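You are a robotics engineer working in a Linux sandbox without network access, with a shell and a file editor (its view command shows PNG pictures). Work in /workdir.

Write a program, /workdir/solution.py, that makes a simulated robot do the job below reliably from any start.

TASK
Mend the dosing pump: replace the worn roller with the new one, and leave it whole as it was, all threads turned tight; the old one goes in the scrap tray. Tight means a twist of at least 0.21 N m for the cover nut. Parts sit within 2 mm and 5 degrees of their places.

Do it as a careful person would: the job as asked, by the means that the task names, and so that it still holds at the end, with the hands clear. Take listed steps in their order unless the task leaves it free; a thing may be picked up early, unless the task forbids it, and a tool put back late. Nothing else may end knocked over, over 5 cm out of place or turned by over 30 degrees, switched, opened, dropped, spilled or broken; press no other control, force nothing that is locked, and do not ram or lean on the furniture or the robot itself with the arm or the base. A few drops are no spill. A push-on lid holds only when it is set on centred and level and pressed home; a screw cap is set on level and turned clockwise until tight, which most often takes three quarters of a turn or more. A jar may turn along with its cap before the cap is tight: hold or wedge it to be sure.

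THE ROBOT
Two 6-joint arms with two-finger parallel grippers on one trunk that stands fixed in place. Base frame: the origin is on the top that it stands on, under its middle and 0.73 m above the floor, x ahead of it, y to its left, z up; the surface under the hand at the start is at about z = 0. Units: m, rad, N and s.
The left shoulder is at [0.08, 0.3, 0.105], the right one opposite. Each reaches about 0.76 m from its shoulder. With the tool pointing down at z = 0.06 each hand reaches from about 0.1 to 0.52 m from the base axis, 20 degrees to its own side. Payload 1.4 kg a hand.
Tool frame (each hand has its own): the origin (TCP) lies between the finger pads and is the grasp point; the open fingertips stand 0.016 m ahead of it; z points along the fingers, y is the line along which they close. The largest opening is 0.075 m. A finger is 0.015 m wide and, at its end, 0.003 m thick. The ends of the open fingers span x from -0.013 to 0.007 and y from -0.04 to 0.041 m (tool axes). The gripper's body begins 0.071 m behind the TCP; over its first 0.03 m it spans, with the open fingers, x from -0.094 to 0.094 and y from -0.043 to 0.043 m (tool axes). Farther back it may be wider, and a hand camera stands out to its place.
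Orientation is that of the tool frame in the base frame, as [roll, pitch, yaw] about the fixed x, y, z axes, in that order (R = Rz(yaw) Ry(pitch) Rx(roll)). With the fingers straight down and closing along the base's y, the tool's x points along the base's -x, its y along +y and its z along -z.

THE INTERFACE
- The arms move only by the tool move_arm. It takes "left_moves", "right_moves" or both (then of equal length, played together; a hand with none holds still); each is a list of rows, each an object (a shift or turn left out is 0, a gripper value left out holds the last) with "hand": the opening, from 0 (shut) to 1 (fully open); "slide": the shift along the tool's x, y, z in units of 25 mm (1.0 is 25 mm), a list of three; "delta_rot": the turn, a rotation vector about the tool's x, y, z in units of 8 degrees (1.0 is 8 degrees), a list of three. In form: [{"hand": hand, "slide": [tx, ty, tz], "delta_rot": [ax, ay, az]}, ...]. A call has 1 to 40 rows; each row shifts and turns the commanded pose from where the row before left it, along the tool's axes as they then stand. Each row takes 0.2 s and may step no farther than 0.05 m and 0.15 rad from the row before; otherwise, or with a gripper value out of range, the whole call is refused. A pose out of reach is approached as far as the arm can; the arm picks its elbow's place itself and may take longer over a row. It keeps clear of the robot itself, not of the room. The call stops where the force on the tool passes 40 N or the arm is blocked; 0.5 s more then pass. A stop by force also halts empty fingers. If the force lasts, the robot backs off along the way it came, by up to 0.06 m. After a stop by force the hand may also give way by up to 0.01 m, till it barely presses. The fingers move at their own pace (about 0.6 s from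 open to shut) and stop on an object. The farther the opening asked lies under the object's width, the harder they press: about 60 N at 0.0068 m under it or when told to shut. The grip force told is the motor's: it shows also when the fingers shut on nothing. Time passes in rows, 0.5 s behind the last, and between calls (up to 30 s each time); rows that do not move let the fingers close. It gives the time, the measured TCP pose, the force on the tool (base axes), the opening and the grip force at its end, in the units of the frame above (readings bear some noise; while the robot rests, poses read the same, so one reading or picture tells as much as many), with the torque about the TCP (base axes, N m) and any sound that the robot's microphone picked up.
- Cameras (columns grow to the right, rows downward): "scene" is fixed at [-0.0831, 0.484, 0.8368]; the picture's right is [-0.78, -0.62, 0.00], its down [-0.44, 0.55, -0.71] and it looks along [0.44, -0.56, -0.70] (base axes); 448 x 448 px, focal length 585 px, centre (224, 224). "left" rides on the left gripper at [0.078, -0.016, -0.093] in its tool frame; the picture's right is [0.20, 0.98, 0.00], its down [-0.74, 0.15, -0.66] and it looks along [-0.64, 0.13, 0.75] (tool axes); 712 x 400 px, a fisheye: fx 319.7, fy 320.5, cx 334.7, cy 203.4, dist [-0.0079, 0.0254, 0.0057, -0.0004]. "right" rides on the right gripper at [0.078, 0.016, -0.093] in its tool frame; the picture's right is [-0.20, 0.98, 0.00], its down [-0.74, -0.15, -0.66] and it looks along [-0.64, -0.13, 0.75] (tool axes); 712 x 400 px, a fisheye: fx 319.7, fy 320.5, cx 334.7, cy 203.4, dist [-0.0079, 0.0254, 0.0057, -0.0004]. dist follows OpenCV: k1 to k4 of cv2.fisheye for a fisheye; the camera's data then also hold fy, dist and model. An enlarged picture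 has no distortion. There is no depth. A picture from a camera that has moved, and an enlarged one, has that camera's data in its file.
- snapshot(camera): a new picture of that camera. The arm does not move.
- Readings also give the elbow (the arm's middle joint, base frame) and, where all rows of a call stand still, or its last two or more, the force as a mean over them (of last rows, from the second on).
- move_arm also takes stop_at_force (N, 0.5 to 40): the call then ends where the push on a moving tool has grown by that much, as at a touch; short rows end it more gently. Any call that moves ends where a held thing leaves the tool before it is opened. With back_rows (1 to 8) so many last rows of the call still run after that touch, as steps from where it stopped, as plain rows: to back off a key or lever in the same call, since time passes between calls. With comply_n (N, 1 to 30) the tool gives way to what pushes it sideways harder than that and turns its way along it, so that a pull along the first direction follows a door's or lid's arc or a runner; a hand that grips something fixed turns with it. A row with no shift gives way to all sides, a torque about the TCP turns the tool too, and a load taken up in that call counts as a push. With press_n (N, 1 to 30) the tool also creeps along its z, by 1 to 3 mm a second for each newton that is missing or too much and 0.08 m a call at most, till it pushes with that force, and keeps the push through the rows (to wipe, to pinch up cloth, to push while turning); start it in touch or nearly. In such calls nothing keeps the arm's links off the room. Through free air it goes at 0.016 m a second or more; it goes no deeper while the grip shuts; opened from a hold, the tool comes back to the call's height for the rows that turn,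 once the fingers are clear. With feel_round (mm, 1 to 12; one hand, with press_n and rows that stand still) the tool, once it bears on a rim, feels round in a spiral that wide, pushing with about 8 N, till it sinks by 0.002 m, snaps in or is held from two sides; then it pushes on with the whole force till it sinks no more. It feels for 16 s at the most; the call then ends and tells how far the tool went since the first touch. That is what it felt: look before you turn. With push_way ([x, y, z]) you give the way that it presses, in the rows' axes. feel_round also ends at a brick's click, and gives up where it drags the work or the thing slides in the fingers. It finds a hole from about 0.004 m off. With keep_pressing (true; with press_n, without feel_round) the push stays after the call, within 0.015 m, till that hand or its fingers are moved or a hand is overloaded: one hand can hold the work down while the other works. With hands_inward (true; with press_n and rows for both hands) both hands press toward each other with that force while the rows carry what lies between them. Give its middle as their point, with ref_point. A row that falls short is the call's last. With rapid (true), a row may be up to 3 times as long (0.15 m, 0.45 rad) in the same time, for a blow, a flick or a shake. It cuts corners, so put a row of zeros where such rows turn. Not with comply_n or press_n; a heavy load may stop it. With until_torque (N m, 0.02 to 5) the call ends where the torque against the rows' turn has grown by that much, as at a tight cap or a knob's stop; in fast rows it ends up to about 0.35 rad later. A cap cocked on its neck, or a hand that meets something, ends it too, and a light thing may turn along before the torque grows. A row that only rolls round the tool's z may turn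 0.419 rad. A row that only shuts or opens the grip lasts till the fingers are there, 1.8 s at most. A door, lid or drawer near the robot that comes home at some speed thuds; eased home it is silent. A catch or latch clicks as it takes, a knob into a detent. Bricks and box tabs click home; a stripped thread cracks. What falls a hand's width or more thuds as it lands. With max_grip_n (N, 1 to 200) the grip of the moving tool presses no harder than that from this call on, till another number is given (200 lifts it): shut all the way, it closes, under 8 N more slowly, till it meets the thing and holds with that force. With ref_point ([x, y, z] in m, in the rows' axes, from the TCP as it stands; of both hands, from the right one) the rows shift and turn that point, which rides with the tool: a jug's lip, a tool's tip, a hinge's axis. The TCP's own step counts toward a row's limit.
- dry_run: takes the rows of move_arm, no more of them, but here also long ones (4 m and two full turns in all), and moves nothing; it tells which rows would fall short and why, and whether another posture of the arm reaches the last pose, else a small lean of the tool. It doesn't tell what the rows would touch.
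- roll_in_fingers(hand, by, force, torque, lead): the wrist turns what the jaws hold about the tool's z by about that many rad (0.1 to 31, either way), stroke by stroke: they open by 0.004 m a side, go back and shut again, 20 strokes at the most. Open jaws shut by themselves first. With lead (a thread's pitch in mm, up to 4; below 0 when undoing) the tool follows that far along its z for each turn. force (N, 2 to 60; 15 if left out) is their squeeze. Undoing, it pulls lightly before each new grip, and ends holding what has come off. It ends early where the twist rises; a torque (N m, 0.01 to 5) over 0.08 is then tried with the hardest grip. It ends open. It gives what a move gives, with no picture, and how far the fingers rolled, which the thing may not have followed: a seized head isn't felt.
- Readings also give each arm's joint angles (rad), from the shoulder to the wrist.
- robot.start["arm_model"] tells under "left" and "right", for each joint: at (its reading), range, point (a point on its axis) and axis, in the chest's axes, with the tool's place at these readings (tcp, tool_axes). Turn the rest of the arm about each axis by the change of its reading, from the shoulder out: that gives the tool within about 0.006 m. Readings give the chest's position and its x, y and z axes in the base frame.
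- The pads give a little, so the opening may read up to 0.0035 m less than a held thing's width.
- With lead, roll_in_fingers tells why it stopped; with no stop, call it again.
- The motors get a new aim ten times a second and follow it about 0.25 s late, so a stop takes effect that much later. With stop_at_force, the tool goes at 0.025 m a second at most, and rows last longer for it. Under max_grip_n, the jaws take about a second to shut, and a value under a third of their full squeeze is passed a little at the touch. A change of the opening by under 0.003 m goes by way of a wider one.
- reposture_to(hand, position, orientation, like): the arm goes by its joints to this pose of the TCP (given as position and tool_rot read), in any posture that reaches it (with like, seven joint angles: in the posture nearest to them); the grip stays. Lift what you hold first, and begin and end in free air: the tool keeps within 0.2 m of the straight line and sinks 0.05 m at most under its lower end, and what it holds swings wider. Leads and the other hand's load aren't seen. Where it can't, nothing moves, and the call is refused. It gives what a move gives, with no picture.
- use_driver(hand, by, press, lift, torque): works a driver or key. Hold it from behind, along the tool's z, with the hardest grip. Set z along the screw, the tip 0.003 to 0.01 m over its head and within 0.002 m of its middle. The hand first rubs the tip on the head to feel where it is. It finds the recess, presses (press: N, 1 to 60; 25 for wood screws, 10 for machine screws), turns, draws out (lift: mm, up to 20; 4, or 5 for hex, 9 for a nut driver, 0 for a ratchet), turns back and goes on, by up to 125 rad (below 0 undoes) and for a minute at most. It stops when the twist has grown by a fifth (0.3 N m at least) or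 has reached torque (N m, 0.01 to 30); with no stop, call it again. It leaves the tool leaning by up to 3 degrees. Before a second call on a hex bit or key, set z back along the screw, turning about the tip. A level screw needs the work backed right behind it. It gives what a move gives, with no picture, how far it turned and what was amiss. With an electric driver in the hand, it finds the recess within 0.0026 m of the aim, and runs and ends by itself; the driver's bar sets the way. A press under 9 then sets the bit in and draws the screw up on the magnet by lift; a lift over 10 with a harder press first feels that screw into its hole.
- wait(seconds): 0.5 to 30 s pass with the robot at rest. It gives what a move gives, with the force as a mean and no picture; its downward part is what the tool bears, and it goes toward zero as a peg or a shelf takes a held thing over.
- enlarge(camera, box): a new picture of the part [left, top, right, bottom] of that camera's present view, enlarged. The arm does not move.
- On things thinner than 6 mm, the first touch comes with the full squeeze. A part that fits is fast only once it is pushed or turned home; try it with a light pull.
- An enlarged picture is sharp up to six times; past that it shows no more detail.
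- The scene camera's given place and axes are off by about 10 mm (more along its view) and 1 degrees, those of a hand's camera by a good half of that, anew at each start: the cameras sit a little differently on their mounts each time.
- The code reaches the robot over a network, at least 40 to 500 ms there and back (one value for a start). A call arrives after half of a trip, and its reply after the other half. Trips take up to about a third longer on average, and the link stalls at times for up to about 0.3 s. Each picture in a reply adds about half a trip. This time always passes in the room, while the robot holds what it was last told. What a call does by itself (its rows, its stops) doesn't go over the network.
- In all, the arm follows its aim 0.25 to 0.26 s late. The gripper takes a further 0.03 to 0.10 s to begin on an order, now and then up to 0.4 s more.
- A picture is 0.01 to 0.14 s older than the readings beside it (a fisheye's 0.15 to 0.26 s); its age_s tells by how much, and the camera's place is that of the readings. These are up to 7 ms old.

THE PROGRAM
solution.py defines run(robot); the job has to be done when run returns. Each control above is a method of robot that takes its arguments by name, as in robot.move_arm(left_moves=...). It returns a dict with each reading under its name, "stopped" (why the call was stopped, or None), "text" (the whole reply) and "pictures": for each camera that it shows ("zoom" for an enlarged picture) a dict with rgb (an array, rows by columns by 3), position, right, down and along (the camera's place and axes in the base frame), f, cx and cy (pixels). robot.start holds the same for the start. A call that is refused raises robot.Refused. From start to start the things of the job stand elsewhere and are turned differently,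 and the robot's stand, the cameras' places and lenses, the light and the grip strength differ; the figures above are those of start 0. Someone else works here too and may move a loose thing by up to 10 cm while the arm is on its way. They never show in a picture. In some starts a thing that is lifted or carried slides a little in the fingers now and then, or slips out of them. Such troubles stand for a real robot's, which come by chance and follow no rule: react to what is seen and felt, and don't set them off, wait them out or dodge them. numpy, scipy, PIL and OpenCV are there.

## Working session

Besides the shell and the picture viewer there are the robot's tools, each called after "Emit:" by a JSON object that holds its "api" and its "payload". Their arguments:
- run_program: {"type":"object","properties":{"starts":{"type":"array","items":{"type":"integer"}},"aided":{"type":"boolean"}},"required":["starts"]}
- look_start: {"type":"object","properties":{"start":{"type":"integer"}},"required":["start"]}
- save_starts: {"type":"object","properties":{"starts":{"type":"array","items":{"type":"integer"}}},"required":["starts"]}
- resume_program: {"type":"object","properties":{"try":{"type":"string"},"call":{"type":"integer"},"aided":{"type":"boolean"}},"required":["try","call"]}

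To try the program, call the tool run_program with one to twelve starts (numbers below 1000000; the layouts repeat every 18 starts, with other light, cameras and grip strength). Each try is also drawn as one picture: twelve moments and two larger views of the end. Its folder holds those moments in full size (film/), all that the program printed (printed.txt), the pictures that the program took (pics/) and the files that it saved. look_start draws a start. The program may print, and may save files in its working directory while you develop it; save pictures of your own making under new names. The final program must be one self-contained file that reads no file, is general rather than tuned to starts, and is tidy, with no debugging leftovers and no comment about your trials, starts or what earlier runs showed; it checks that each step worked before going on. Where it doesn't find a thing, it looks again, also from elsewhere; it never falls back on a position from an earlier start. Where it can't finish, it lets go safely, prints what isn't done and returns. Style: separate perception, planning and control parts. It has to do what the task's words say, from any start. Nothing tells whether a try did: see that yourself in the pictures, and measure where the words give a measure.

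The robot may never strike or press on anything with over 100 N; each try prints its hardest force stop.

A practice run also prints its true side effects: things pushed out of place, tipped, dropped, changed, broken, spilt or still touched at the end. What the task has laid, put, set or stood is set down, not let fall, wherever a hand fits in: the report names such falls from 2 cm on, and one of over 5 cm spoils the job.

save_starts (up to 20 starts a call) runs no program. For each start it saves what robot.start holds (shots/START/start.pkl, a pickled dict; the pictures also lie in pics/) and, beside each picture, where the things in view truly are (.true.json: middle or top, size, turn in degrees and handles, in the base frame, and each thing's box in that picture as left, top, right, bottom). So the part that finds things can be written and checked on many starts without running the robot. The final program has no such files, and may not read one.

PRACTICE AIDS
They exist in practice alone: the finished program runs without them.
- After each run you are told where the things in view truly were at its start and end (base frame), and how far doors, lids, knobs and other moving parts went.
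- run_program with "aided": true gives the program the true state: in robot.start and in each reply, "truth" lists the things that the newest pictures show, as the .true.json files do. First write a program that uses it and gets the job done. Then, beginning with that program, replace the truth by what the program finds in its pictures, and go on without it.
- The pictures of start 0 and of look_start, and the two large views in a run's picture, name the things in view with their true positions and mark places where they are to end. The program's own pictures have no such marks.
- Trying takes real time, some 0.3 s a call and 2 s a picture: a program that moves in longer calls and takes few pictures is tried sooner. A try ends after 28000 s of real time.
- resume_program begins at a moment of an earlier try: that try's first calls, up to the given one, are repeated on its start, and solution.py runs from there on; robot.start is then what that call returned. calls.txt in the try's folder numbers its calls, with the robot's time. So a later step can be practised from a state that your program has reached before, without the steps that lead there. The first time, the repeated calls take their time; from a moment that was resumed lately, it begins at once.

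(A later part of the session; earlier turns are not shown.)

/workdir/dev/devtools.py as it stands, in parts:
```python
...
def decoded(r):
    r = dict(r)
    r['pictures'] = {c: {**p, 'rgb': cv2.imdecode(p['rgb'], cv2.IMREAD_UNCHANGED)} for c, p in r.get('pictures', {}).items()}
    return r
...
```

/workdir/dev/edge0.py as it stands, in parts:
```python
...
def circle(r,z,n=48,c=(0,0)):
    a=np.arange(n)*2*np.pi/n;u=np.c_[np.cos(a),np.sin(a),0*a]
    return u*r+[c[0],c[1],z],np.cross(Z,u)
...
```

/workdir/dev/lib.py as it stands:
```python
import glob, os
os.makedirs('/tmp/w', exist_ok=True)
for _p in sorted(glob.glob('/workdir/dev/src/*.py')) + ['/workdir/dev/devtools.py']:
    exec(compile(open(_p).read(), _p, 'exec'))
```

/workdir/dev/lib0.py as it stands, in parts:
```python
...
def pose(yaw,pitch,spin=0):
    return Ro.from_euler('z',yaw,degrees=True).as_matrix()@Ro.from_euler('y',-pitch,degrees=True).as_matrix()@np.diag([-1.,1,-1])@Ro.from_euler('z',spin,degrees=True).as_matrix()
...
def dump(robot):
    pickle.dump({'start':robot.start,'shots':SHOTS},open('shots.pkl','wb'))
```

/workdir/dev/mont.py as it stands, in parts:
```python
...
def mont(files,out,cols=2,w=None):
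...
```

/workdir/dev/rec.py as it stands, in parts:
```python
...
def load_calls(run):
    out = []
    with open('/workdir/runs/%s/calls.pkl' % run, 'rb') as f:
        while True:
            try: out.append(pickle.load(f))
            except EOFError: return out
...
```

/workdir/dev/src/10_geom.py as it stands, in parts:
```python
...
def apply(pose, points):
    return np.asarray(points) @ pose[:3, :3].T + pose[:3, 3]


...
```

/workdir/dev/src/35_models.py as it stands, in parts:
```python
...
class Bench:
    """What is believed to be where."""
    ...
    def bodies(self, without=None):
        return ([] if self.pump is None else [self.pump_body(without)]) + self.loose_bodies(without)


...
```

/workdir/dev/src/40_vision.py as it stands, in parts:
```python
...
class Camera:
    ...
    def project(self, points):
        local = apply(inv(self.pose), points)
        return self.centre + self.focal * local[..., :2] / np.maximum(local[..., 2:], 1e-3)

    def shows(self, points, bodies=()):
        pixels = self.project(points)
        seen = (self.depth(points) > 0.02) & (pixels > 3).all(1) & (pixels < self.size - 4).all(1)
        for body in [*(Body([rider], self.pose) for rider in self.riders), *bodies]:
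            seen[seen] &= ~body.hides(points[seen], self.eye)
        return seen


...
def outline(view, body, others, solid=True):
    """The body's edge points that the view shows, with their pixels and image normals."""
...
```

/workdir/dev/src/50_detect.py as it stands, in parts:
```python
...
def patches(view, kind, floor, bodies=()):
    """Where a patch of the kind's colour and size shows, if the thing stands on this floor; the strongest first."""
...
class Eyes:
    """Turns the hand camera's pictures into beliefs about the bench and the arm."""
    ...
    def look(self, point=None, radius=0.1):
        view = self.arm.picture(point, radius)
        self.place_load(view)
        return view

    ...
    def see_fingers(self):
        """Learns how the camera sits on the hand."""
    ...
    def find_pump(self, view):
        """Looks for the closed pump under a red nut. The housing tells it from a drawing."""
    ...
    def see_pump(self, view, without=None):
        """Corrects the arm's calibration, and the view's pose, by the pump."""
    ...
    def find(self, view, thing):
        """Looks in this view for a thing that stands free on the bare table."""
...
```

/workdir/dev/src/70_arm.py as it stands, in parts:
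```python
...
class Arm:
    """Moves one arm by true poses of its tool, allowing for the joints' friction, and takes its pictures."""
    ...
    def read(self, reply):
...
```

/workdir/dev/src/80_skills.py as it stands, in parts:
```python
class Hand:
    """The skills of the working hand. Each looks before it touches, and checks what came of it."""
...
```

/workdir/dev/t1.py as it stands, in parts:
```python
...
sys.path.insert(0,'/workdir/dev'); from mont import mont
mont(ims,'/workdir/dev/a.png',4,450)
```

Emit:
{"api": "run_program", "payload": {"starts": [0,1,3,4,5,6,7,8,11,13,15,17]}}

```text
start 0: the program ran to its end; ended at 73 s after 38 calls; force stops 0; side effects: none; picture: runs/012_start0/film.png
truly, at the start (base frame, m): roller middle [0.248, 0.052, 0.012], turned 102.0 degrees; roller middle [0.345, -0.077, 0.061], turned -90.0 degrees; roller middle [0.345, -0.043, 0.061], turned -90.0 degrees; rotor disc middle [0.335, -0.06, 0.082], turned -90.0 degrees; pump cover middle [0.335, -0.06, 0.077], turned -90.0 degrees; cover nut middle [0.335, -0.06, 0.117], turned -90.0 degrees; worn roller middle [0.315, -0.06, 0.061], turned -90.0 degrees; scrap top [0.362, 0.103, 0.004], turned -97.0 degrees; waste cup middle [0.465, 0.27, 0.028], turned -90.0 degrees; assay plate middle [0.355, 0.265, 0.009], turned -90.0 degrees; dye vial middle [0.468, 0.34, 0.031], turned -90.0 degrees; plate cover middle [0.365, 0.352, 0.011], turned -90.0 degrees; swing arm middle [0.405, 0.45, 0.12], turned to 0.0 degrees (shut 0.0, open 90.0); plate gripper middle [0.235, 0.335, 0.062], turned 90.0 degrees; pump leaflet middle [0.568, -0.167, 0.133], turned -85.0 degrees; scrap tray middle [0.362, 0.103, 0.014], turned -97.0 degrees
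truly, at the end (base frame, m): roller middle [0.248, 0.052, 0.012], turned 102.0 degrees; roller middle [0.345, -0.043, 0.061], turned -90.0 degrees; rotor disc middle [0.335, -0.06, 0.082], turned -90.0 degrees; pump cover middle [0.335, -0.06, 0.077], turned -90.0 degrees; cover nut middle [0.335, -0.06, 0.117], turned -90.0 degrees; worn roller middle [0.315, -0.06, 0.061], turned -90.0 degrees; scrap top [0.362, 0.103, 0.004], turned -97.0 degrees; waste cup middle [0.465, 0.27, 0.028], turned -90.0 degrees; assay plate middle [0.355, 0.265, 0.009], turned -90.0 degrees; dye vial middle [0.468, 0.34, 0.031], turned -90.0 degrees; plate cover middle [0.365, 0.352, 0.011], turned -90.0 degrees; swing arm middle [0.405, 0.45, 0.12], turned to 0.0 degrees (shut 0.0, open 90.0); plate gripper middle [0.235, 0.335, 0.062], turned 90.0 degrees; scrap tray middle [0.362, 0.103, 0.014], turned -97.0 degrees; deck leaflet middle [0.594, 0.582, 0.133], turned -90.0 degrees; pump leaflet middle [0.568, -0.167, 0.133], turned -85.0 degrees
truly, parts that move: swing arm turns from 0 (shut) to 90 (open) degrees: 0 at the start, 0 to 0 on the way, 0 at the end

start 1: the program ran to its end; ended at 29 s after 13 calls; force stops 0; side effects: none; picture: runs/012_start1/film.png
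truly, at the start (base frame, m): roller middle [0.421, -0.074, 0.012], turned -43.0 degrees; roller middle [0.345, -0.077, 0.061], turned -90.0 degrees; roller middle [0.345, -0.043, 0.061], turned -90.0 degrees; rotor disc middle [0.335, -0.06, 0.082], turned -90.0 degrees; pump cover middle [0.335, -0.06, 0.077], turned -90.0 degrees; cover nut middle [0.335, -0.06, 0.117], turned -90.0 degrees; worn roller middle [0.315, -0.06, 0.061], turned -90.0 degrees; scrap top [0.378, 0.1, 0.004], turned -88.0 degrees; waste cup middle [0.465, 0.27, 0.028], turned -90.0 degrees; assay plate middle [0.355, 0.265, 0.009], turned -90.0 degrees; dye vial middle [0.468, 0.34, 0.031], turned -90.0 degrees; plate cover middle [0.365, 0.352, 0.011], turned -90.0 degrees; swing arm middle [0.405, 0.45, 0.12], turned to 0.0 degrees (shut 0.0, open 90.0); plate gripper middle [0.235, 0.335, 0.062], turned 90.0 degrees; scrap tray middle [0.378, 0.1, 0.014], turned -88.0 degrees; pump leaflet middle [0.556, 0.017, 0.133], turned -89.0 degrees
truly, at the end (base frame, m): roller middle [0.421, -0.074, 0.012], turned -43.0 degrees; roller middle [0.345, -0.077, 0.061], turned -90.0 degrees; roller middle [0.345, -0.043, 0.061], turned -90.0 degrees; rotor disc middle [0.335, -0.06, 0.082], turned -90.0 degrees; pump cover middle [0.335, -0.06, 0.077], turned -90.0 degrees; cover nut middle [0.335, -0.06, 0.117], turned -90.0 degrees; worn roller middle [0.315, -0.06, 0.061], turned -90.0 degrees; scrap top [0.378, 0.1, 0.004], turned -88.0 degrees; waste cup middle [0.465, 0.27, 0.028], turned -90.0 degrees; assay plate middle [0.355, 0.265, 0.009], turned -90.0 degrees; dye vial middle [0.468, 0.34, 0.031], turned -90.0 degrees; plate cover middle [0.365, 0.352, 0.011], turned -90.0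 degrees; swing arm middle [0.405, 0.45, 0.12], turned to 0.0 degrees (shut 0.0, open 90.0); plate gripper middle [0.235, 0.335, 0.062], turned 90.0 degrees; scrap tray middle [0.378, 0.1, 0.014], turned -88.0 degrees; pump leaflet middle [0.556, 0.017, 0.133], turned -89.0 degrees
truly, parts that move: swing arm turns from 0 (shut) to 90 (open) degrees: 0 at the start, 0 to 0 on the way, 0 at the end

start 3: the program ran to its end; ended at 107 s after 47 calls; force stops 0; side effects: none; picture: runs/012_start3/film.png
truly, at the start (base frame, m): roller middle [0.38, 0.0, 0.012], turned -35.0 degrees; roller middle [0.345, -0.127, 0.061], turned -90.0 degrees; roller middle [0.345, -0.093, 0.061], turned -90.0 degrees; rotor disc middle [0.335, -0.11, 0.082], turned -90.0 degrees; pump cover middle [0.335, -0.11, 0.077], turned -90.0 degrees; cover nut middle [0.335, -0.11, 0.117], turned -90.0 degrees; worn roller middle [0.315, -0.11, 0.061], turned -90.0 degrees; scrap top [0.138, 0.035, 0.004], turned -71.0 degrees; assay plate middle [0.355, 0.215, 0.009], turned -90.0 degrees; waste cup middle [0.465, 0.22, 0.028], turned -90.0 degrees; plate cover middle [0.365, 0.302, 0.011], turned -90.0 degrees; dye vial middle [0.468, 0.29, 0.031], turned -90.0 degrees; plate gripper middle [0.235, 0.285, 0.062], turned 90.0 degrees; swing arm middle [0.405, 0.4, 0.12], turned to 0.0 degrees (shut 0.0, open 90.0); pump leaflet middle [0.576, -0.09, 0.133], turned -96.0 degrees; scrap tray middle [0.138, 0.035, 0.014], turned -71.0 degrees
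truly, at the end (base frame, m): roller middle [0.38, 0.0, 0.012], turned -35.0 degrees; roller middle [0.345, -0.093, 0.061], turned -90.0 degrees; rotor disc middle [0.335, -0.11, 0.082], turned -90.0 degrees; pump cover middle [0.335, -0.11, 0.077], turned -90.0 degrees; cover nut middle [0.335, -0.11, 0.117], turned -90.0 degrees; worn roller middle [0.315, -0.11, 0.061], turned -90.0 degrees; scrap top [0.138, 0.035, 0.004], turned -71.0 degrees; assay plate middle [0.355, 0.215, 0.009], turned -90.0 degrees; waste cup middle [0.465, 0.22, 0.028], turned -90.0 degrees; plate cover middle [0.365, 0.302, 0.011], turned -90.0 degrees; dye vial middle [0.468, 0.29, 0.031], turned -90.0 degrees; plate gripper middle [0.235, 0.285, 0.062], turned 90.0 degrees; swing arm middle [0.405, 0.4, 0.12], turned to 0.0 degrees (shut 0.0, open 90.0); scrap tray middle [0.138, 0.035, 0.014], turned -71.0 degrees; pump leaflet middle [0.576, -0.09, 0.133], turned -96.0 degrees; deck leaflet middle [0.594, 0.532, 0.133], turned -90.0 degrees
truly, parts that move: swing arm turns from 0 (shut) to 90 (open) degrees: 0 at the start, 0 to 0 on the way, 0 at the end

start 4: the program ran to its end; ended at 31 s after 13 calls; force stops 0; side effects: none; picture: runs/012_start4/film.png
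truly, at the start (base frame, m): roller middle [0.252, 0.011, 0.012], turned 112.0 degrees; roller middle [0.295, -0.127, 0.061], turned -90.0 degrees; roller middle [0.295, -0.093, 0.061], turned -90.0 degrees; rotor disc middle [0.285, -0.11, 0.082], turned -90.0 degrees; pump cover middle [0.285, -0.11, 0.077], turned -90.0 degrees; cover nut middle [0.285, -0.11, 0.117], turned -90.0 degrees; worn roller middle [0.265, -0.11, 0.061], turned -90.0 degrees; scrap top [0.156, 0.094, 0.004], turned 108.0 degrees; dye vial middle [0.418, 0.29, 0.031], turned -90.0 degrees; swing arm middle [0.355, 0.4, 0.12], turned to 0.0 degrees (shut 0.0, open 90.0); waste cup middle [0.415, 0.22, 0.028], turned -90.0 degrees; plate cover middle [0.315, 0.302, 0.011], turned -90.0 degrees; assay plate middle [0.305, 0.215, 0.009], turned -90.0 degrees; plate gripper middle [0.185, 0.285, 0.062], turned 90.0 degrees; pump leaflet middle [0.508, -0.073, 0.133], turned -79.0 degrees; deck leaflet middle [0.544, 0.532, 0.133], turned -90.0 degrees
truly, at the end (base frame, m): roller middle [0.252, 0.011, 0.012], turned 112.0 degrees; roller middle [0.295, -0.127, 0.061], turned -90.0 degrees; roller middle [0.295, -0.093, 0.061], turned -90.0 degrees; rotor disc middle [0.285, -0.11, 0.082], turned -90.0 degrees; pump cover middle [0.285, -0.11, 0.077], turned -90.0 degrees; cover nut middle [0.285, -0.11, 0.117], turned -90.0 degrees; worn roller middle [0.265, -0.11, 0.061], turned -90.0 degrees; scrap top [0.156, 0.094, 0.004], turned 108.0 degrees; dye vial middle [0.418, 0.29, 0.031], turned -90.0 degrees; swing arm middle [0.355, 0.4, 0.12], turned to 0.0 degrees (shut 0.0, open 90.0); waste cup middle [0.415, 0.22, 0.028], turned -90.0 degrees; plate cover middle [0.315, 0.302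, 0.011], turned -90.0 degrees; assay plate middle [0.305, 0.215, 0.009], turned -90.0 degrees; plate gripper middle [0.185, 0.285, 0.062], turned 90.0 degrees; pump leaflet middle [0.508, -0.073, 0.133], turned -79.0 degrees; deck leaflet middle [0.544, 0.532, 0.133], turned -90.0 degrees
truly, parts that move: swing arm turns from 0 (shut) to 90 (open) degrees: 0 at the start, 0 to 0 on the way, 0 at the end

start 5: the program ran to its end; ended at 29 s after 13 calls; force stops 0; side effects: none; picture: runs/012_start5/film.png
truly, at the start (base frame, m): roller middle [0.251, 0.046, 0.012], turned 88.0 degrees; roller middle [0.345, -0.077, 0.061], turned -90.0 degrees; rotor disc middle [0.335, -0.06, 0.082], turned -90.0 degrees; pump cover middle [0.335, -0.06, 0.077], turned -90.0 degrees; cover nut middle [0.335, -0.06, 0.117], turned -90.0 degrees; worn roller middle [0.315, -0.06, 0.061], turned -90.0 degrees; scrap top [0.311, 0.159, 0.004], turned -80.0 degrees; assay plate middle [0.355, 0.265, 0.009], turned -90.0 degrees; waste cup middle [0.465, 0.27, 0.028], turned -90.0 degrees; dye vial middle [0.468, 0.34, 0.031], turned -90.0 degrees; plate cover middle [0.365, 0.352, 0.011], turned -90.0 degrees; swing arm middle [0.405, 0.45, 0.12], turned to 0.0 degrees (shut 0.0, open 90.0); plate gripper middle [0.235, 0.335, 0.062], turned 90.0 degrees; scrap tray middle [0.311, 0.159, 0.014], turned -80.0 degrees; pump leaflet middle [0.511, -0.113, 0.133], turned -93.0 degrees; deck leaflet middle [0.594, 0.582, 0.133], turned -90.0 degrees
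truly, at the end (base frame, m): roller middle [0.251, 0.046, 0.012], turned 88.0 degrees; roller middle [0.345, -0.077, 0.061], turned -90.0 degrees; rotor disc middle [0.335, -0.06, 0.082], turned -90.0 degrees; pump cover middle [0.335, -0.06, 0.077], turned -90.0 degrees; cover nut middle [0.335, -0.06, 0.117], turned -90.0 degrees; worn roller middle [0.315, -0.06, 0.061], turned -90.0 degrees; scrap top [0.311, 0.159, 0.004], turned -80.0 degrees; assay plate middle [0.355, 0.265, 0.009], turned -90.0 degrees; waste cup middle [0.465, 0.27, 0.028], turned -90.0 degrees; dye vial middle [0.468, 0.34, 0.031], turned -90.0 degrees; plate cover middle [0.365, 0.352, 0.011], turned -90.0 degrees; swing arm middle [0.405, 0.45, 0.12], turned to 0.0 degrees (shut 0.0, open 90.0); plate gripper middle [0.235, 0.335, 0.062], turned 90.0 degrees; scrap tray middle [0.311, 0.159, 0.014], turned -80.0 degrees; pump leaflet middle [0.511, -0.113, 0.133], turned -93.0 degrees; deck leaflet middle [0.594, 0.582, 0.133], turned -90.0 degrees
truly, parts that move: swing arm turns from 0 (shut) to 90 (open) degrees: 0 at the start, 0 to 0 on the way, 0 at the end

start 6: the program ran to its end; ended at 86 s after 38 calls; force stops 0; side effects: none; picture: runs/012_start6/film.png
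truly, at the start (base frame, m): roller middle [0.381, -0.038, 0.012], turned 102.0 degrees; roller middle [0.345, -0.177, 0.061], turned -90.0 degrees; roller middle [0.345, -0.143, 0.061], turned -90.0 degrees; rotor disc middle [0.335, -0.16, 0.082], turned -90.0 degrees; pump cover middle [0.335, -0.16, 0.077], turned -90.0 degrees; cover nut middle [0.335, -0.16, 0.117], turned -90.0 degrees; worn roller middle [0.315, -0.16, 0.061], turned -90.0 degrees; scrap top [0.19, 0.069, 0.004], turned -152.0 degrees; plate cover middle [0.365, 0.252, 0.011], turned -90.0 degrees; dye vial middle [0.468, 0.24, 0.031], turned -90.0 degrees; swing arm middle [0.405, 0.35, 0.12], turned to 0.0 degrees (shut 0.0, open 90.0); assay plate middle [0.355, 0.165, 0.009], turned -90.0 degrees; waste cup middle [0.465, 0.17, 0.028], turned -90.0 degrees; plate gripper middle [0.235, 0.235, 0.062], turned 90.0 degrees; pump leaflet middle [0.584, -0.232, 0.133], turned -78.0 degrees; scrap tray middle [0.19, 0.069, 0.014], turned -152.0 degrees
truly, at the end (base frame, m): roller middle [0.381, -0.038, 0.012], turned 102.0 degrees; roller middle [0.345, -0.177, 0.061], turned -90.0 degrees; roller middle [0.345, -0.143, 0.061], turned -90.0 degrees; rotor disc middle [0.335, -0.16, 0.082], turned -90.0 degrees; pump cover middle [0.335, -0.16, 0.077], turned -90.0 degrees; cover nut middle [0.335, -0.16, 0.117], turned -90.0 degrees; worn roller middle [0.315, -0.16, 0.061], turned -90.0 degrees; scrap top [0.19, 0.069, 0.004], turned -152.0 degrees; plate cover middle [0.365, 0.252, 0.011], turned -90.0 degrees; dye vial middle [0.468, 0.24, 0.031], turned -90.0 degrees; swing arm middle [0.405, 0.35, 0.12], turned to 0.0 degrees (shut 0.0, open 90.0); assay plate middle [0.355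, 0.165, 0.009], turned -90.0 degrees; waste cup middle [0.465, 0.17, 0.028], turned -90.0 degrees; plate gripper middle [0.235, 0.235, 0.062], turned 90.0 degrees; scrap tray middle [0.19, 0.069, 0.014], turned -152.0 degrees; deck leaflet middle [0.594, 0.482, 0.133], turned -90.0 degrees
truly, parts that move: swing arm turns from 0 (shut) to 90 (open) degrees: 0 at the start, 0 to 0 on the way, 0 at the end

start 7: the program ran to its end; ended at 30 s after 13 calls; force stops 0; side effects: none; picture: runs/012_start7/film.png
truly, at the start (base frame, m): roller middle [0.233, -0.009, 0.012], turned -62.0 degrees; roller middle [0.295, -0.127, 0.061], turned -90.0 degrees; rotor disc middle [0.285, -0.11, 0.082], turned -90.0 degrees; pump cover middle [0.285, -0.11, 0.077], turned -90.0 degrees; cover nut middle [0.285, -0.11, 0.117], turned -90.0 degrees; worn roller middle [0.265, -0.11, 0.061], turned -90.0 degrees; dye vial middle [0.418, 0.29, 0.031], turned -90.0 degrees; swing arm middle [0.355, 0.4, 0.12], turned to 0.0 degrees (shut 0.0, open 90.0); waste cup middle [0.415, 0.22, 0.028], turned -90.0 degrees; plate cover middle [0.315, 0.302, 0.011], turned -90.0 degrees; pump leaflet middle [0.52, -0.202, 0.133], turned -100.0 degrees; assay plate middle [0.305, 0.215, 0.009], turned -90.0 degrees; plate gripper middle [0.185, 0.285, 0.062], turned 90.0 degrees; scrap tray middle [0.254, 0.106, 0.014], turned 76.0 degrees; deck leaflet middle [0.544, 0.532, 0.133], turned -90.0 degrees
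truly, at the end (base frame, m): roller middle [0.233, -0.009, 0.012], turned -62.0 degrees; roller middle [0.295, -0.127, 0.061], turned -90.0 degrees; rotor disc middle [0.285, -0.11, 0.082], turned -90.0 degrees; pump cover middle [0.285, -0.11, 0.077], turned -90.0 degrees; cover nut middle [0.285, -0.11, 0.117], turned -90.0 degrees; worn roller middle [0.265, -0.11, 0.061], turned -90.0 degrees; scrap top [0.254, 0.106, 0.004], turned 76.0 degrees; dye vial middle [0.418, 0.29, 0.031], turned -90.0 degrees; swing arm middle [0.355, 0.4, 0.12], turned to 0.0 degrees (shut 0.0, open 90.0); waste cup middle [0.415, 0.22, 0.028], turned -90.0 degrees; plate cover middle [0.315, 0.302, 0.011], turned -90.0 degrees; assay plate middle [0.305, 0.215, 0.009], turned -90.0 degrees; plate gripper middle [0.185, 0.285, 0.062], turned 90.0 degrees; scrap tray middle [0.254, 0.106, 0.014], turned 76.0 degrees; pump leaflet middle [0.52, -0.202, 0.133], turned -100.0 degrees; deck leaflet middle [0.544, 0.532, 0.133], turned -90.0 degrees
truly, parts that move: swing arm turns from 0 (shut) to 90 (open) degrees: 0 at the start, 0 to 0 on the way, 0 at the end

start 8: the program ran to its end; ended at 27 s after 13 calls; force stops 0; side effects: none; picture: runs/012_start8/film.png
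truly, at the start (base frame, m): roller middle [0.16, -0.033, 0.012], turned 40.0 degrees; roller middle [0.345, -0.077, 0.061], turned -90.0 degrees; rotor disc middle [0.335, -0.06, 0.082], turned -90.0 degrees; pump cover middle [0.335, -0.06, 0.077], turned -90.0 degrees; cover nut middle [0.335, -0.06, 0.117], turned -90.0 degrees; worn roller middle [0.315, -0.06, 0.061], turned -90.0 degrees; scrap top [0.25, 0.159, 0.004], turned 68.0 degrees; waste cup middle [0.465, 0.27, 0.028], turned -90.0 degrees; assay plate middle [0.355, 0.265, 0.009], turned -90.0 degrees; dye vial middle [0.468, 0.34, 0.031], turned -90.0 degrees; plate cover middle [0.365, 0.352, 0.011], turned -90.0 degrees; swing arm middle [0.405, 0.45, 0.12], turned to 0.0 degrees (shut 0.0, open 90.0); plate gripper middle [0.235, 0.335, 0.062], turned 90.0 degrees; scrap tray middle [0.25, 0.159, 0.014], turned 68.0 degrees; pump leaflet middle [0.519, -0.04, 0.133], turned -94.0 degrees; deck leaflet middle [0.594, 0.582, 0.133], turned -90.0 degrees
truly, at the end (base frame, m): roller middle [0.16, -0.033, 0.012], turned 40.0 degrees; roller middle [0.345, -0.077, 0.061], turned -90.0 degrees; rotor disc middle [0.335, -0.06, 0.082], turned -90.0 degrees; pump cover middle [0.335, -0.06, 0.077], turned -90.0 degrees; cover nut middle [0.335, -0.06, 0.117], turned -90.0 degrees; worn roller middle [0.315, -0.06, 0.061], turned -90.0 degrees; scrap top [0.25, 0.159, 0.004], turned 68.0 degrees; waste cup middle [0.465, 0.27, 0.028], turned -90.0 degrees; assay plate middle [0.355, 0.265, 0.009], turned -90.0 degrees; dye vial middle [0.468, 0.34, 0.031], turned -90.0 degrees; plate cover middle [0.365, 0.352, 0.011], turned -90.0 degrees; swing arm middle [0.405, 0.45, 0.12], turned to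 0.0 degrees (shut 0.0, open 90.0); plate gripper middle [0.235, 0.335, 0.062], turned 90.0 degrees; pump leaflet middle [0.519, -0.04, 0.133], turned -94.0 degrees; scrap tray middle [0.25, 0.159, 0.014], turned 68.0 degrees; deck leaflet middle [0.594, 0.582, 0.133], turned -90.0 degrees
truly, parts that move: swing arm turns from 0 (shut) to 90 (open) degrees: 0 at the start, 0 to 0 on the way, 0 at the end

start 11: the program ran to its end; ended at 25 s after 13 calls; force stops 0; side effects: none; picture: runs/012_start11/film.png
truly, at the start (base frame, m): roller middle [0.357, 0.082, 0.012], turned 41.0 degrees; roller middle [0.295, -0.043, 0.061], turned -90.0 degrees; rotor disc middle [0.285, -0.06, 0.082], turned -90.0 degrees; pump cover middle [0.285, -0.06, 0.077], turned -90.0 degrees; cover nut middle [0.285, -0.06, 0.117], turned -90.0 degrees; worn roller middle [0.265, -0.06, 0.061], turned -90.0 degrees; scrap top [0.147, 0.11, 0.004], turned -102.0 degrees; waste cup middle [0.415, 0.27, 0.028], turned -90.0 degrees; dye vial middle [0.418, 0.34, 0.031], turned -90.0 degrees; assay plate middle [0.305, 0.265, 0.009], turned -90.0 degrees; plate cover middle [0.315, 0.352, 0.011], turned -90.0 degrees; swing arm middle [0.355, 0.45, 0.12], turned to 0.0 degrees (shut 0.0, open 90.0); plate gripper middle [0.185, 0.335, 0.062], turned 90.0 degrees; pump leaflet middle [0.516, -0.108, 0.133], turned -92.0 degrees; deck leaflet middle [0.544, 0.582, 0.133], turned -90.0 degrees; scrap tray middle [0.147, 0.11, 0.014], turned -102.0 degrees
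truly, at the end (base frame, m): roller middle [0.357, 0.082, 0.012], turned 41.0 degrees; roller middle [0.295, -0.077, 0.061], turned -90.0 degrees; roller middle [0.295, -0.043, 0.061], turned -90.0 degrees; rotor disc middle [0.285, -0.06, 0.082], turned -90.0 degrees; pump cover middle [0.285, -0.06, 0.077], turned -90.0 degrees; cover nut middle [0.285, -0.06, 0.117], turned -90.0 degrees; worn roller middle [0.265, -0.06, 0.061], turned -90.0 degrees; scrap top [0.147, 0.11, 0.004], turned -102.0 degrees; waste cup middle [0.415, 0.27, 0.028], turned -90.0 degrees; dye vial middle [0.418, 0.34, 0.031], turned -90.0 degrees; assay plate middle [0.305, 0.265, 0.009], turned -90.0 degrees; plate cover middle [0.315, 0.352, 0.011], turned -90.0 degrees; swing arm middle [0.355, 0.45, 0.12], turned to 0.0 degrees (shut 0.0, open 90.0); plate gripper middle [0.185, 0.335, 0.062], turned 90.0 degrees; pump leaflet middle [0.516, -0.108, 0.133], turned -92.0 degrees; scrap tray middle [0.147, 0.11, 0.014], turned -102.0 degrees
truly, parts that move: swing arm turns from 0 (shut) to 90 (open) degrees: 0 at the start, 0 to 0 on the way, 0 at the end

start 13: the program ran to its end; ended at 26 s after 13 calls; force stops 0; side effects: none; picture: runs/012_start13/film.png
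truly, at the start (base frame, m): roller middle [0.345, -0.185, 0.012], turned -131.0 degrees; roller middle [0.345, -0.077, 0.061], turned -90.0 degrees; roller middle [0.345, -0.043, 0.061], turned -90.0 degrees; rotor disc middle [0.335, -0.06, 0.082], turned -90.0 degrees; pump cover middle [0.335, -0.06, 0.077], turned -90.0 degrees; cover nut middle [0.335, -0.06, 0.117], turned -90.0 degrees; worn roller middle [0.315, -0.06, 0.061], turned -90.0 degrees; scrap top [0.23, 0.129, 0.004], turned 177.0 degrees; waste cup middle [0.465, 0.27, 0.028], turned -90.0 degrees; assay plate middle [0.355, 0.265, 0.009], turned -90.0 degrees; dye vial middle [0.468, 0.34, 0.031], turned -90.0 degrees; plate cover middle [0.365, 0.352, 0.011], turned -90.0 degrees; swing arm middle [0.405, 0.45, 0.12], turned to 0.0 degrees (shut 0.0, open 90.0); plate gripper middle [0.235, 0.335, 0.062], turned 90.0 degrees; scrap tray middle [0.23, 0.129, 0.014], turned 177.0 degrees; pump leaflet middle [0.569, -0.047, 0.133], turned -74.0 degrees
truly, at the end (base frame, m): roller middle [0.345, -0.185, 0.012], turned -131.0 degrees; roller middle [0.345, -0.077, 0.061], turned -90.0 degrees; roller middle [0.345, -0.043, 0.061], turned -90.0 degrees; rotor disc middle [0.335, -0.06, 0.082], turned -90.0 degrees; pump cover middle [0.335, -0.06, 0.077], turned -90.0 degrees; cover nut middle [0.335, -0.06, 0.117], turned -90.0 degrees; worn roller middle [0.315, -0.06, 0.061], turned -90.0 degrees; scrap top [0.23, 0.129, 0.004], turned 177.0 degrees; waste cup middle [0.465, 0.27, 0.028], turned -90.0 degrees; assay plate middle [0.355, 0.265, 0.009], turned -90.0 degrees; dye vial middle [0.468, 0.34, 0.031], turned -90.0 degrees; plate cover middle [0.365, 0.352, 0.011], turned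 -90.0 degrees; swing arm middle [0.405, 0.45, 0.12], turned to 0.0 degrees (shut 0.0, open 90.0); plate gripper middle [0.235, 0.335, 0.062], turned 90.0 degrees; scrap tray middle [0.23, 0.129, 0.014], turned 177.0 degrees; pump leaflet middle [0.569, -0.047, 0.133], turned -74.0 degrees
truly, parts that move: swing arm turns from 0 (shut) to 90 (open) degrees: 0 at the start, 0 to 0 on the way, 0 at the end

start 15: the program ran to its end; ended at 29 s after 13 calls; force stops 0; side effects: none; picture: runs/012_start15/film.png
truly, at the start (base frame, m): roller middle [0.194, -0.103, 0.012], turned -25.0 degrees; roller middle [0.345, -0.077, 0.061], turned -90.0 degrees; rotor disc middle [0.335, -0.06, 0.082], turned -90.0 degrees; pump cover middle [0.335, -0.06, 0.077], turned -90.0 degrees; cover nut middle [0.335, -0.06, 0.117], turned -90.0 degrees; worn roller middle [0.315, -0.06, 0.061], turned -90.0 degrees; scrap top [0.356, 0.143, 0.004], turned 24.0 degrees; assay plate middle [0.355, 0.265, 0.009], turned -90.0 degrees; waste cup middle [0.465, 0.27, 0.028], turned -90.0 degrees; dye vial middle [0.468, 0.34, 0.031], turned -90.0 degrees; plate cover middle [0.365, 0.352, 0.011], turned -90.0 degrees; swing arm middle [0.405, 0.45, 0.12], turned to 0.0 degrees (shut 0.0, open 90.0); plate gripper middle [0.235, 0.335, 0.062], turned 90.0 degrees; scrap tray middle [0.356, 0.143, 0.014], turned 24.0 degrees; pump leaflet middle [0.565, -0.007, 0.133], turned -94.0 degrees; deck leaflet middle [0.594, 0.582, 0.133], turned -90.0 degrees
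truly, at the end (base frame, m): roller middle [0.194, -0.103, 0.012], turned -25.0 degrees; roller middle [0.345, -0.077, 0.061], turned -90.0 degrees; rotor disc middle [0.335, -0.06, 0.082], turned -90.0 degrees; pump cover middle [0.335, -0.06, 0.077], turned -90.0 degrees; cover nut middle [0.335, -0.06, 0.117], turned -90.0 degrees; worn roller middle [0.315, -0.06, 0.061], turned -90.0 degrees; scrap top [0.356, 0.143, 0.004], turned 24.0 degrees; assay plate middle [0.355, 0.265, 0.009], turned -90.0 degrees; waste cup middle [0.465, 0.27, 0.028], turned -90.0 degrees; dye vial middle [0.468, 0.34, 0.031], turned -90.0 degrees; plate cover middle [0.365, 0.352, 0.011], turned -90.0 degrees; swing arm middle [0.405, 0.45, 0.12], turned to 0.0 degrees (shut 0.0, open 90.0); plate gripper middle [0.235, 0.335, 0.062], turned 90.0 degrees; scrap tray middle [0.356, 0.143, 0.014], turned 24.0 degrees; pump leaflet middle [0.565, -0.007, 0.133], turned -94.0 degrees; deck leaflet middle [0.594, 0.582, 0.133], turned -90.0 degrees
truly, parts that move: swing arm turns from 0 (shut) to 90 (open) degrees: 0 at the start, 0 to 0 on the way, 0 at the end

start 17: the program ran to its end; ended at 30 s after 13 calls; force stops 0; side effects: none; picture: runs/012_start17/film.png
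truly, at the start (base frame, m): roller middle [0.425, -0.001, 0.012], turned -103.0 degrees; roller middle [0.345, -0.077, 0.061], turned -90.0 degrees; rotor disc middle [0.335, -0.06, 0.082], turned -90.0 degrees; pump cover middle [0.335, -0.06, 0.077], turned -90.0 degrees; cover nut middle [0.335, -0.06, 0.117], turned -90.0 degrees; worn roller middle [0.315, -0.06, 0.061], turned -90.0 degrees; scrap top [0.316, 0.108, 0.004], turned -98.0 degrees; assay plate middle [0.355, 0.265, 0.009], turned -90.0 degrees; waste cup middle [0.465, 0.27, 0.028], turned -90.0 degrees; dye vial middle [0.468, 0.34, 0.031], turned -90.0 degrees; plate cover middle [0.365, 0.352, 0.011], turned -90.0 degrees; swing arm middle [0.405, 0.45, 0.12], turned to 0.0 degrees (shut 0.0, open 90.0); plate gripper middle [0.235, 0.335, 0.062], turned 90.0 degrees; scrap tray middle [0.316, 0.108, 0.014], turned -98.0 degrees; pump leaflet middle [0.568, -0.009, 0.133], turned -86.0 degrees; deck leaflet middle [0.594, 0.582, 0.133], turned -90.0 degrees
truly, at the end (base frame, m): roller middle [0.425, -0.001, 0.012], turned -103.0 degrees; roller middle [0.345, -0.077, 0.061], turned -90.0 degrees; rotor disc middle [0.335, -0.06, 0.082], turned -90.0 degrees; pump cover middle [0.335, -0.06, 0.077], turned -90.0 degrees; cover nut middle [0.335, -0.06, 0.117], turned -90.0 degrees; worn roller middle [0.315, -0.06, 0.061], turned -90.0 degrees; scrap top [0.316, 0.108, 0.004], turned -98.0 degrees; assay plate middle [0.355, 0.265, 0.009], turned -90.0 degrees; waste cup middle [0.465, 0.27, 0.028], turned -90.0 degrees; dye vial middle [0.468, 0.34, 0.031], turned -90.0 degrees; plate cover middle [0.365, 0.352, 0.011], turned -90.0 degrees; swing arm middle [0.405, 0.45, 0.12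], turned to 0.0 degrees (shut 0.0, open 90.0); plate gripper middle [0.235, 0.335, 0.062], turned 90.0 degrees; scrap tray middle [0.316, 0.108, 0.014], turned -98.0 degrees; pump leaflet middle [0.568, -0.009, 0.133], turned -86.0 degrees; deck leaflet middle [0.594, 0.582, 0.133], turned -90.0 degrees
truly, parts that move: swing arm turns from 0 (shut) to 90 (open) degrees: 0 at the start, 0 to 0 on the way, 0 at the end
```

```bash
cd /workdir; for d in runs/012_*; do echo $d $(cat $d/log.txt | sed 's/array//g; s/np.float64//g' | tr '\n' '|'); done
cat > dev/replay.py <<'E'
exec(open('/workdir/dev/lib.py').read()); os.chdir('/tmp/w')
import json, time
sys.path.insert(0,'/workdir/dev'); from mont import mont
def layout(s):
    T = {}
    for f in glob.glob(f'/workdir/shots/{s % 18}/pics/*.true.json'):
        j = json.load(open(f))
        for t in (j if isinstance(j, list) else j.get('things', j)):
            if t['name'] == 'roller' and t['centre'][2] > .03: continue
            T[t['name']] = t
    if 'scrap' in T: T['scrap tray'] = {'centre': T['scrap']['top'], 'yaw': T['scrap']['yaw']}
    return T
def views(run):
    """yields (call number, hand, view) for each picture of a run, with the arm's state fed from the record"""
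    C = load_calls(f'/workdir/runs/{run}/calls.pkl')
    class R: start = decoded(C[0][2])
    a = Arm(R, 'right'); h = Hand(a, Bench())
    for n, (name, kw, r) in enumerate(C):
        if name == 'move_arm': a.read(r)
        if name == 'enlarge':
            R.enlarge = staticmethod(lambda **k: decoded(r)); yield n, h, kw
E
cat > dev/t3.py <<'E'
exec(open('/workdir/dev/replay.py').read())
D = {}
for run in sorted(glob.glob('/workdir/runs/012*')):
    run = run.split('/')[-1]; L = layout(int(run.split('start')[1])); V = []
    for k, (n, h, kw) in enumerate(views(run)):
        e, b = h.eyes, h.bench
        if k == 0: e.see_fingers(); continue
        v = e.look()
        if b.pump is None: print(run, 'pump', e.find_pump(v))
        if b.pump is None: continue
        e.see_pump(v); v._gaps = None; V.append((v, h.arm.calibration.state.copy(), h.arm.calibration.spread.copy()))
    pickle.dump((V, h.arm.calibration, b, L), open(f'/tmp/w/{run}.pkl', 'wb'))
E
python3 dev/t3.py
```

```text
runs/012_start0 pump 5 [334.1 -64.4 -0. ] 2.9 []|SETBACK the scrap tray was not found|new roller (([249.1, 56.8, -0.1]), (-1.9))|scrap tray False|38 [ -6.3 -22.7 -0.1] [-0. -0. 1.9]|
runs/012_start1 pump 5 [324.9 -70.4 -0. ] 2.2 []|new roller (([ 388.5, -126. , 0.4]), (-1.4))|scrap tray (([386.4, 104.3, 0.9]), (93.0))|13 [-23.8 -22.1 -0.3] [0. 0. 1.4]|
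runs/012_start11 pump 5 [280.7 -44.5 0. ] 0.8 []|new roller (([350.3, 79.5, -0.7]), (-0.9))|scrap tray (([140.6, 107.2, 0.1]), (77.8))|13 [ 0.9 13.8 0.2] [-0. -0. 0.9]|
runs/012_start13 pump 5 [329.8 -88. -0. ] 1.3 []|new roller (([ 369. , -182.7, 0.9]), (0.5))|scrap tray (([244.5, 129.2, 0.5]), (-1.2))|13 [-25.7 -28.7 -0.9] [-0. -0. -0.4]|
runs/012_start15 pump 5 [346.8 -38.5 0. ] 0.3 []|new roller (([ 178.8, -101. , -0.4]), (-0.7))|scrap tray (([349.3, 162.3, -0.6]), (114.4))|13 [25.1 15.5 0.2] [-0. 0. 0.7]|
runs/012_start17 pump 5 [342.2 -63.2 0. ] 1.4 []|new roller (([ 377.2, -122.8, 0. ]), (-0.5))|scrap tray (([313.2, 113.5, 0.5]), (82.9))|13 [ 6. -12.2 0. ] [-0. 0. 0.5]|
runs/012_start3 pump 5 [345.3 -88.8 0. ] -1.8 []|SETBACK the scrap tray was not found|new roller (([367.3, -4.8, 0.7]), (0.8))|scrap tray False|47 [26.7 29.8 -1. ] [-0. -0. -0.8]|
runs/012_start4 pump 5 [ 281.4 -103.2 0. ] -0.8 []|new roller (([254.3, 6.4, 0.2]), (0.6))|scrap tray (([159.7, 88. , 0.1]), (107.9))|13 [-5.1 14.2 -0.2] [-0. -0. -0.6]|
runs/012_start5 pump 5 [330.9 -64.1 -0. ] -2.3 []|new roller (([260.8, 39.7, -0.2]), (1.7))|scrap tray (([325.7, 149.6, -0.4]), (99.3))|13 [-12.1 12.6 0.1] [-0. -0. -1.7]|
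runs/012_start6 pump 5 [ 325.6 -160.6 -0. ] -1.6 []|new roller (([385.6, -45.5, -0.3]), (1.0))|scrap tray (([195.5, 65.6, 0.2]), (26.9))|38 [-10.5 12.2 0.2] [-0. -0. -1.]|
runs/012_start7 pump 5 [ 285.6 -100.5 0. ] -0.8 []|new roller (([230.4, -13.5, -0.1]), (0.6))|scrap tray (([287.3, 173.3, -0. ]), (89.6))|13 [ 4.5 17. 0. ] [-0. -0. -0.6]|
runs/012_start8 pump 5 [333.2 -69. -0. ] 2.1 []|new roller (([167.4, -31.6, -0. ]), (-1.0))|scrap tray (([252.5, 159.9, -0. ]), (69.0))|13 [-11.3 -20.1 -0.2] [-0. 0. 1.]|
012_start0 pump True
012_start1 pump True
012_start11 pump True
012_start13 pump True
012_start15 pump True
012_start17 pump True
012_start3 pump True
012_start4 pump True
012_start5 pump True
012_start6 pump True
012_start7 pump True
012_start8 pump True
```

```bash
cd /workdir; cat > dev/t4.py <<'E'
exec(open('/workdir/dev/replay.py').read())
which = sys.argv[1]; ims = []
for f in sorted(glob.glob('/tmp/w/012*.pkl')):
    if len(sys.argv) > 2 and f.split('start')[1][:-4] not in sys.argv[2:]: continue
    V, cal, b, L = pickle.load(open(f, 'rb'))
    class A: calibration = cal
    e = Eyes(A, b); t = getattr(b, which); name = {'roller': 'roller', 'tray': 'scrap tray'}[which]
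    c = np.array(L['cover nut']['centre']) * [1, 1, 0]; true = apply(b.pump, np.array(L[name]['centre']) * [1, 1, 0] - c)
    out = []
    for v, cal.state, cal.spread in V[:7]:
        t.pose = None; fits = []
        orig = e.fit_thing
        def spy(*a, **k):
            r = orig(*a, **k); fits.append(r); return r
        e.fit_thing = spy; t0 = time.time(); ok = e.find(v, t); del e.fit_thing
        vis = v.shows(true[None] + Z * t.kind.patch[0], b.bodies(t))[0]
        near = [f.score for f in fits if f and np.linalg.norm(f.pose[:2, 3] - true[:2]) < .015]; far = [f.score for f in fits if f and np.linalg.norm(f.pose[:2, 3] - true[:2]) >= .015]
        out.append('%s%s %.2f/%.2f' % ('V' if vis else 'h', '%3.0f' % (1e3 * np.linalg.norm(t.pose[:2, 3] - true[:2])) if ok else '  -', max(near, default=0), max(far, default=0)))
        if len(sys.argv) > 2:
            im = np.ascontiguousarray(v.rgb).copy()
            for q in patches(v, t.kind, 0, b.bodies(t)): cv2.circle(im, tuple(int(x) for x in v.project(q)), 6, (0, 0, 255), 2)
            if ok:
                for p in outline(v, t.body, b.bodies(t))[1]: cv2.circle(im, (int(p[0]), int(p[1])), 1, (0, 255, 0), -1)
            ims.append(im)
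    print(f.split('start')[1][:-4].rjust(2), ' | '.join(out))
if ims: mont(ims, '/workdir/dev/a.png', 5, 380)
E
python3 dev/t4.py roller; time python3 dev/t4.py tray;  python3 dev/t4.py tray 0 3 7 > /dev/null
```

```text
 0 V  1 0.75/0.34 | V  1 0.74/0.00 | h128 0.00/0.62 | V  - 0.00/0.40 | V222 0.56/0.68 | V  1 0.72/0.49 | h  - 0.00/0.47
 1 h  - 0.00/0.49 | h  - 0.00/0.60 | h  - 0.00/0.57 | V  - 0.00/0.48 | h 72 0.00/0.73
11 h  - 0.00/0.50 | V  - 0.00/0.47 | V  1 0.82/0.00 | V  - 0.00/0.47 | V  - 0.00/0.52
13 V  1 0.79/0.46 | V  1 0.85/0.43 | V196 0.00/0.64 | V  1 0.75/0.41 | V  1 0.82/0.62
15 V  1 0.66/0.38 | h 79 0.00/0.71 | h  - 0.00/0.00 | V  1 0.77/0.43 | h312 0.00/0.64
17 h  - 0.00/0.52 | h  - 0.00/0.50 | h  - 0.00/0.61 | V  - 0.00/0.46 | h138 0.00/0.79
 3 V  - 0.00/0.54 | V  - 0.00/0.00 | V  - 0.00/0.00 | h  - 0.00/0.50 | V  - 0.00/0.29 | V  - 0.00/0.00 | h  - 0.00/0.48
 4 V  1 0.71/0.00 | V  - 0.00/0.41 | V  - 0.00/0.00 | V  - 0.00/0.46 | V  0 0.69/0.31
 5 V  2 0.72/0.37 | V  1 0.74/0.43 | h 82 0.00/0.64 | V  - 0.00/0.50 | V  1 0.63/0.59
 6 V  1 0.84/0.54 | h  - 0.00/0.52 | V  1 0.71/0.46 | V  - 0.00/0.43 | V  - 0.00/0.00 | V  1 0.72/0.56 | V  1 0.74/0.50
 7 V  - 0.00/0.54 | V  - 0.00/0.41 | V  - 0.00/0.00 | h  - 0.00/0.45 | V  0 0.67/0.59
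 8 V  - 0.62/0.44 | h  - 0.00/0.43 | h  - 0.00/0.54 | V  1 0.66/0.45 | h236 0.00/0.74
 0 h  - 0.49/0.52 | h  - 0.53/0.43 | V  - 0.00/0.00 | V  - 0.00/0.00 | V  - 0.46/0.45 | V  - 0.59/0.45 | h  - 0.00/0.00
 1 h  - 0.00/0.00 | h  - 0.53/0.48 | V  - 0.00/0.00 | h  - 0.00/0.00 | h  2 0.66/0.59
11 h  - 0.00/0.00 | V  0 0.77/0.64 | h  - 0.00/0.00 | V  - 0.56/0.47 | h  - 0.00/0.00
13 V  - 0.56/0.43 | V  1 0.80/0.62 | h  - 0.00/0.00 | V  2 0.63/0.47 | h  - 0.00/0.00
15 h  - 0.00/0.00 | h 18 0.74/0.75 | h  - 0.00/0.00 | V  - 0.58/0.57 | V  0 0.78/0.75
17 V  - 0.57/0.55 | V  - 0.51/0.47 | V  - 0.00/0.00 | V  - 0.00/0.00 | V  1 0.68/0.41
 3 h  - 0.00/0.00 | h  - 0.00/0.00 | h  - 0.00/0.00 | V  - 0.00/0.00 | h  - 0.00/0.00 | V  - 0.51/0.51 | h  - 0.00/0.00
 4 h  - 0.00/0.00 | h  - 0.00/0.00 | h  - 0.00/0.00 | V  2 0.68/0.59 | h  - 0.00/0.00
 5 V  4 0.65/0.59 | V  2 0.70/0.53 | h  - 0.00/0.00 | h  - 0.00/0.00 | V  1 0.77/0.59
 6 V  - 0.00/0.55 | h  - 0.00/0.00 | h  - 0.00/0.00 | V  - 0.00/0.49 | h  - 0.00/0.00 | h  - 0.00/0.00 | V  - 0.54/0.45
 7 V  - 0.54/0.47 | V  - 0.53/0.50 | h  - 0.00/0.00 | h 79 0.00/0.66 | V  8 0.85/0.41
 8 V  3 0.66/0.49 | V  2 0.73/0.61 | h  - 0.00/0.00 | V  3 0.63/0.60 | h  - 0.00/0.00
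real	0m38.343s
user	1m12.347s
sys	0m0.411s
```

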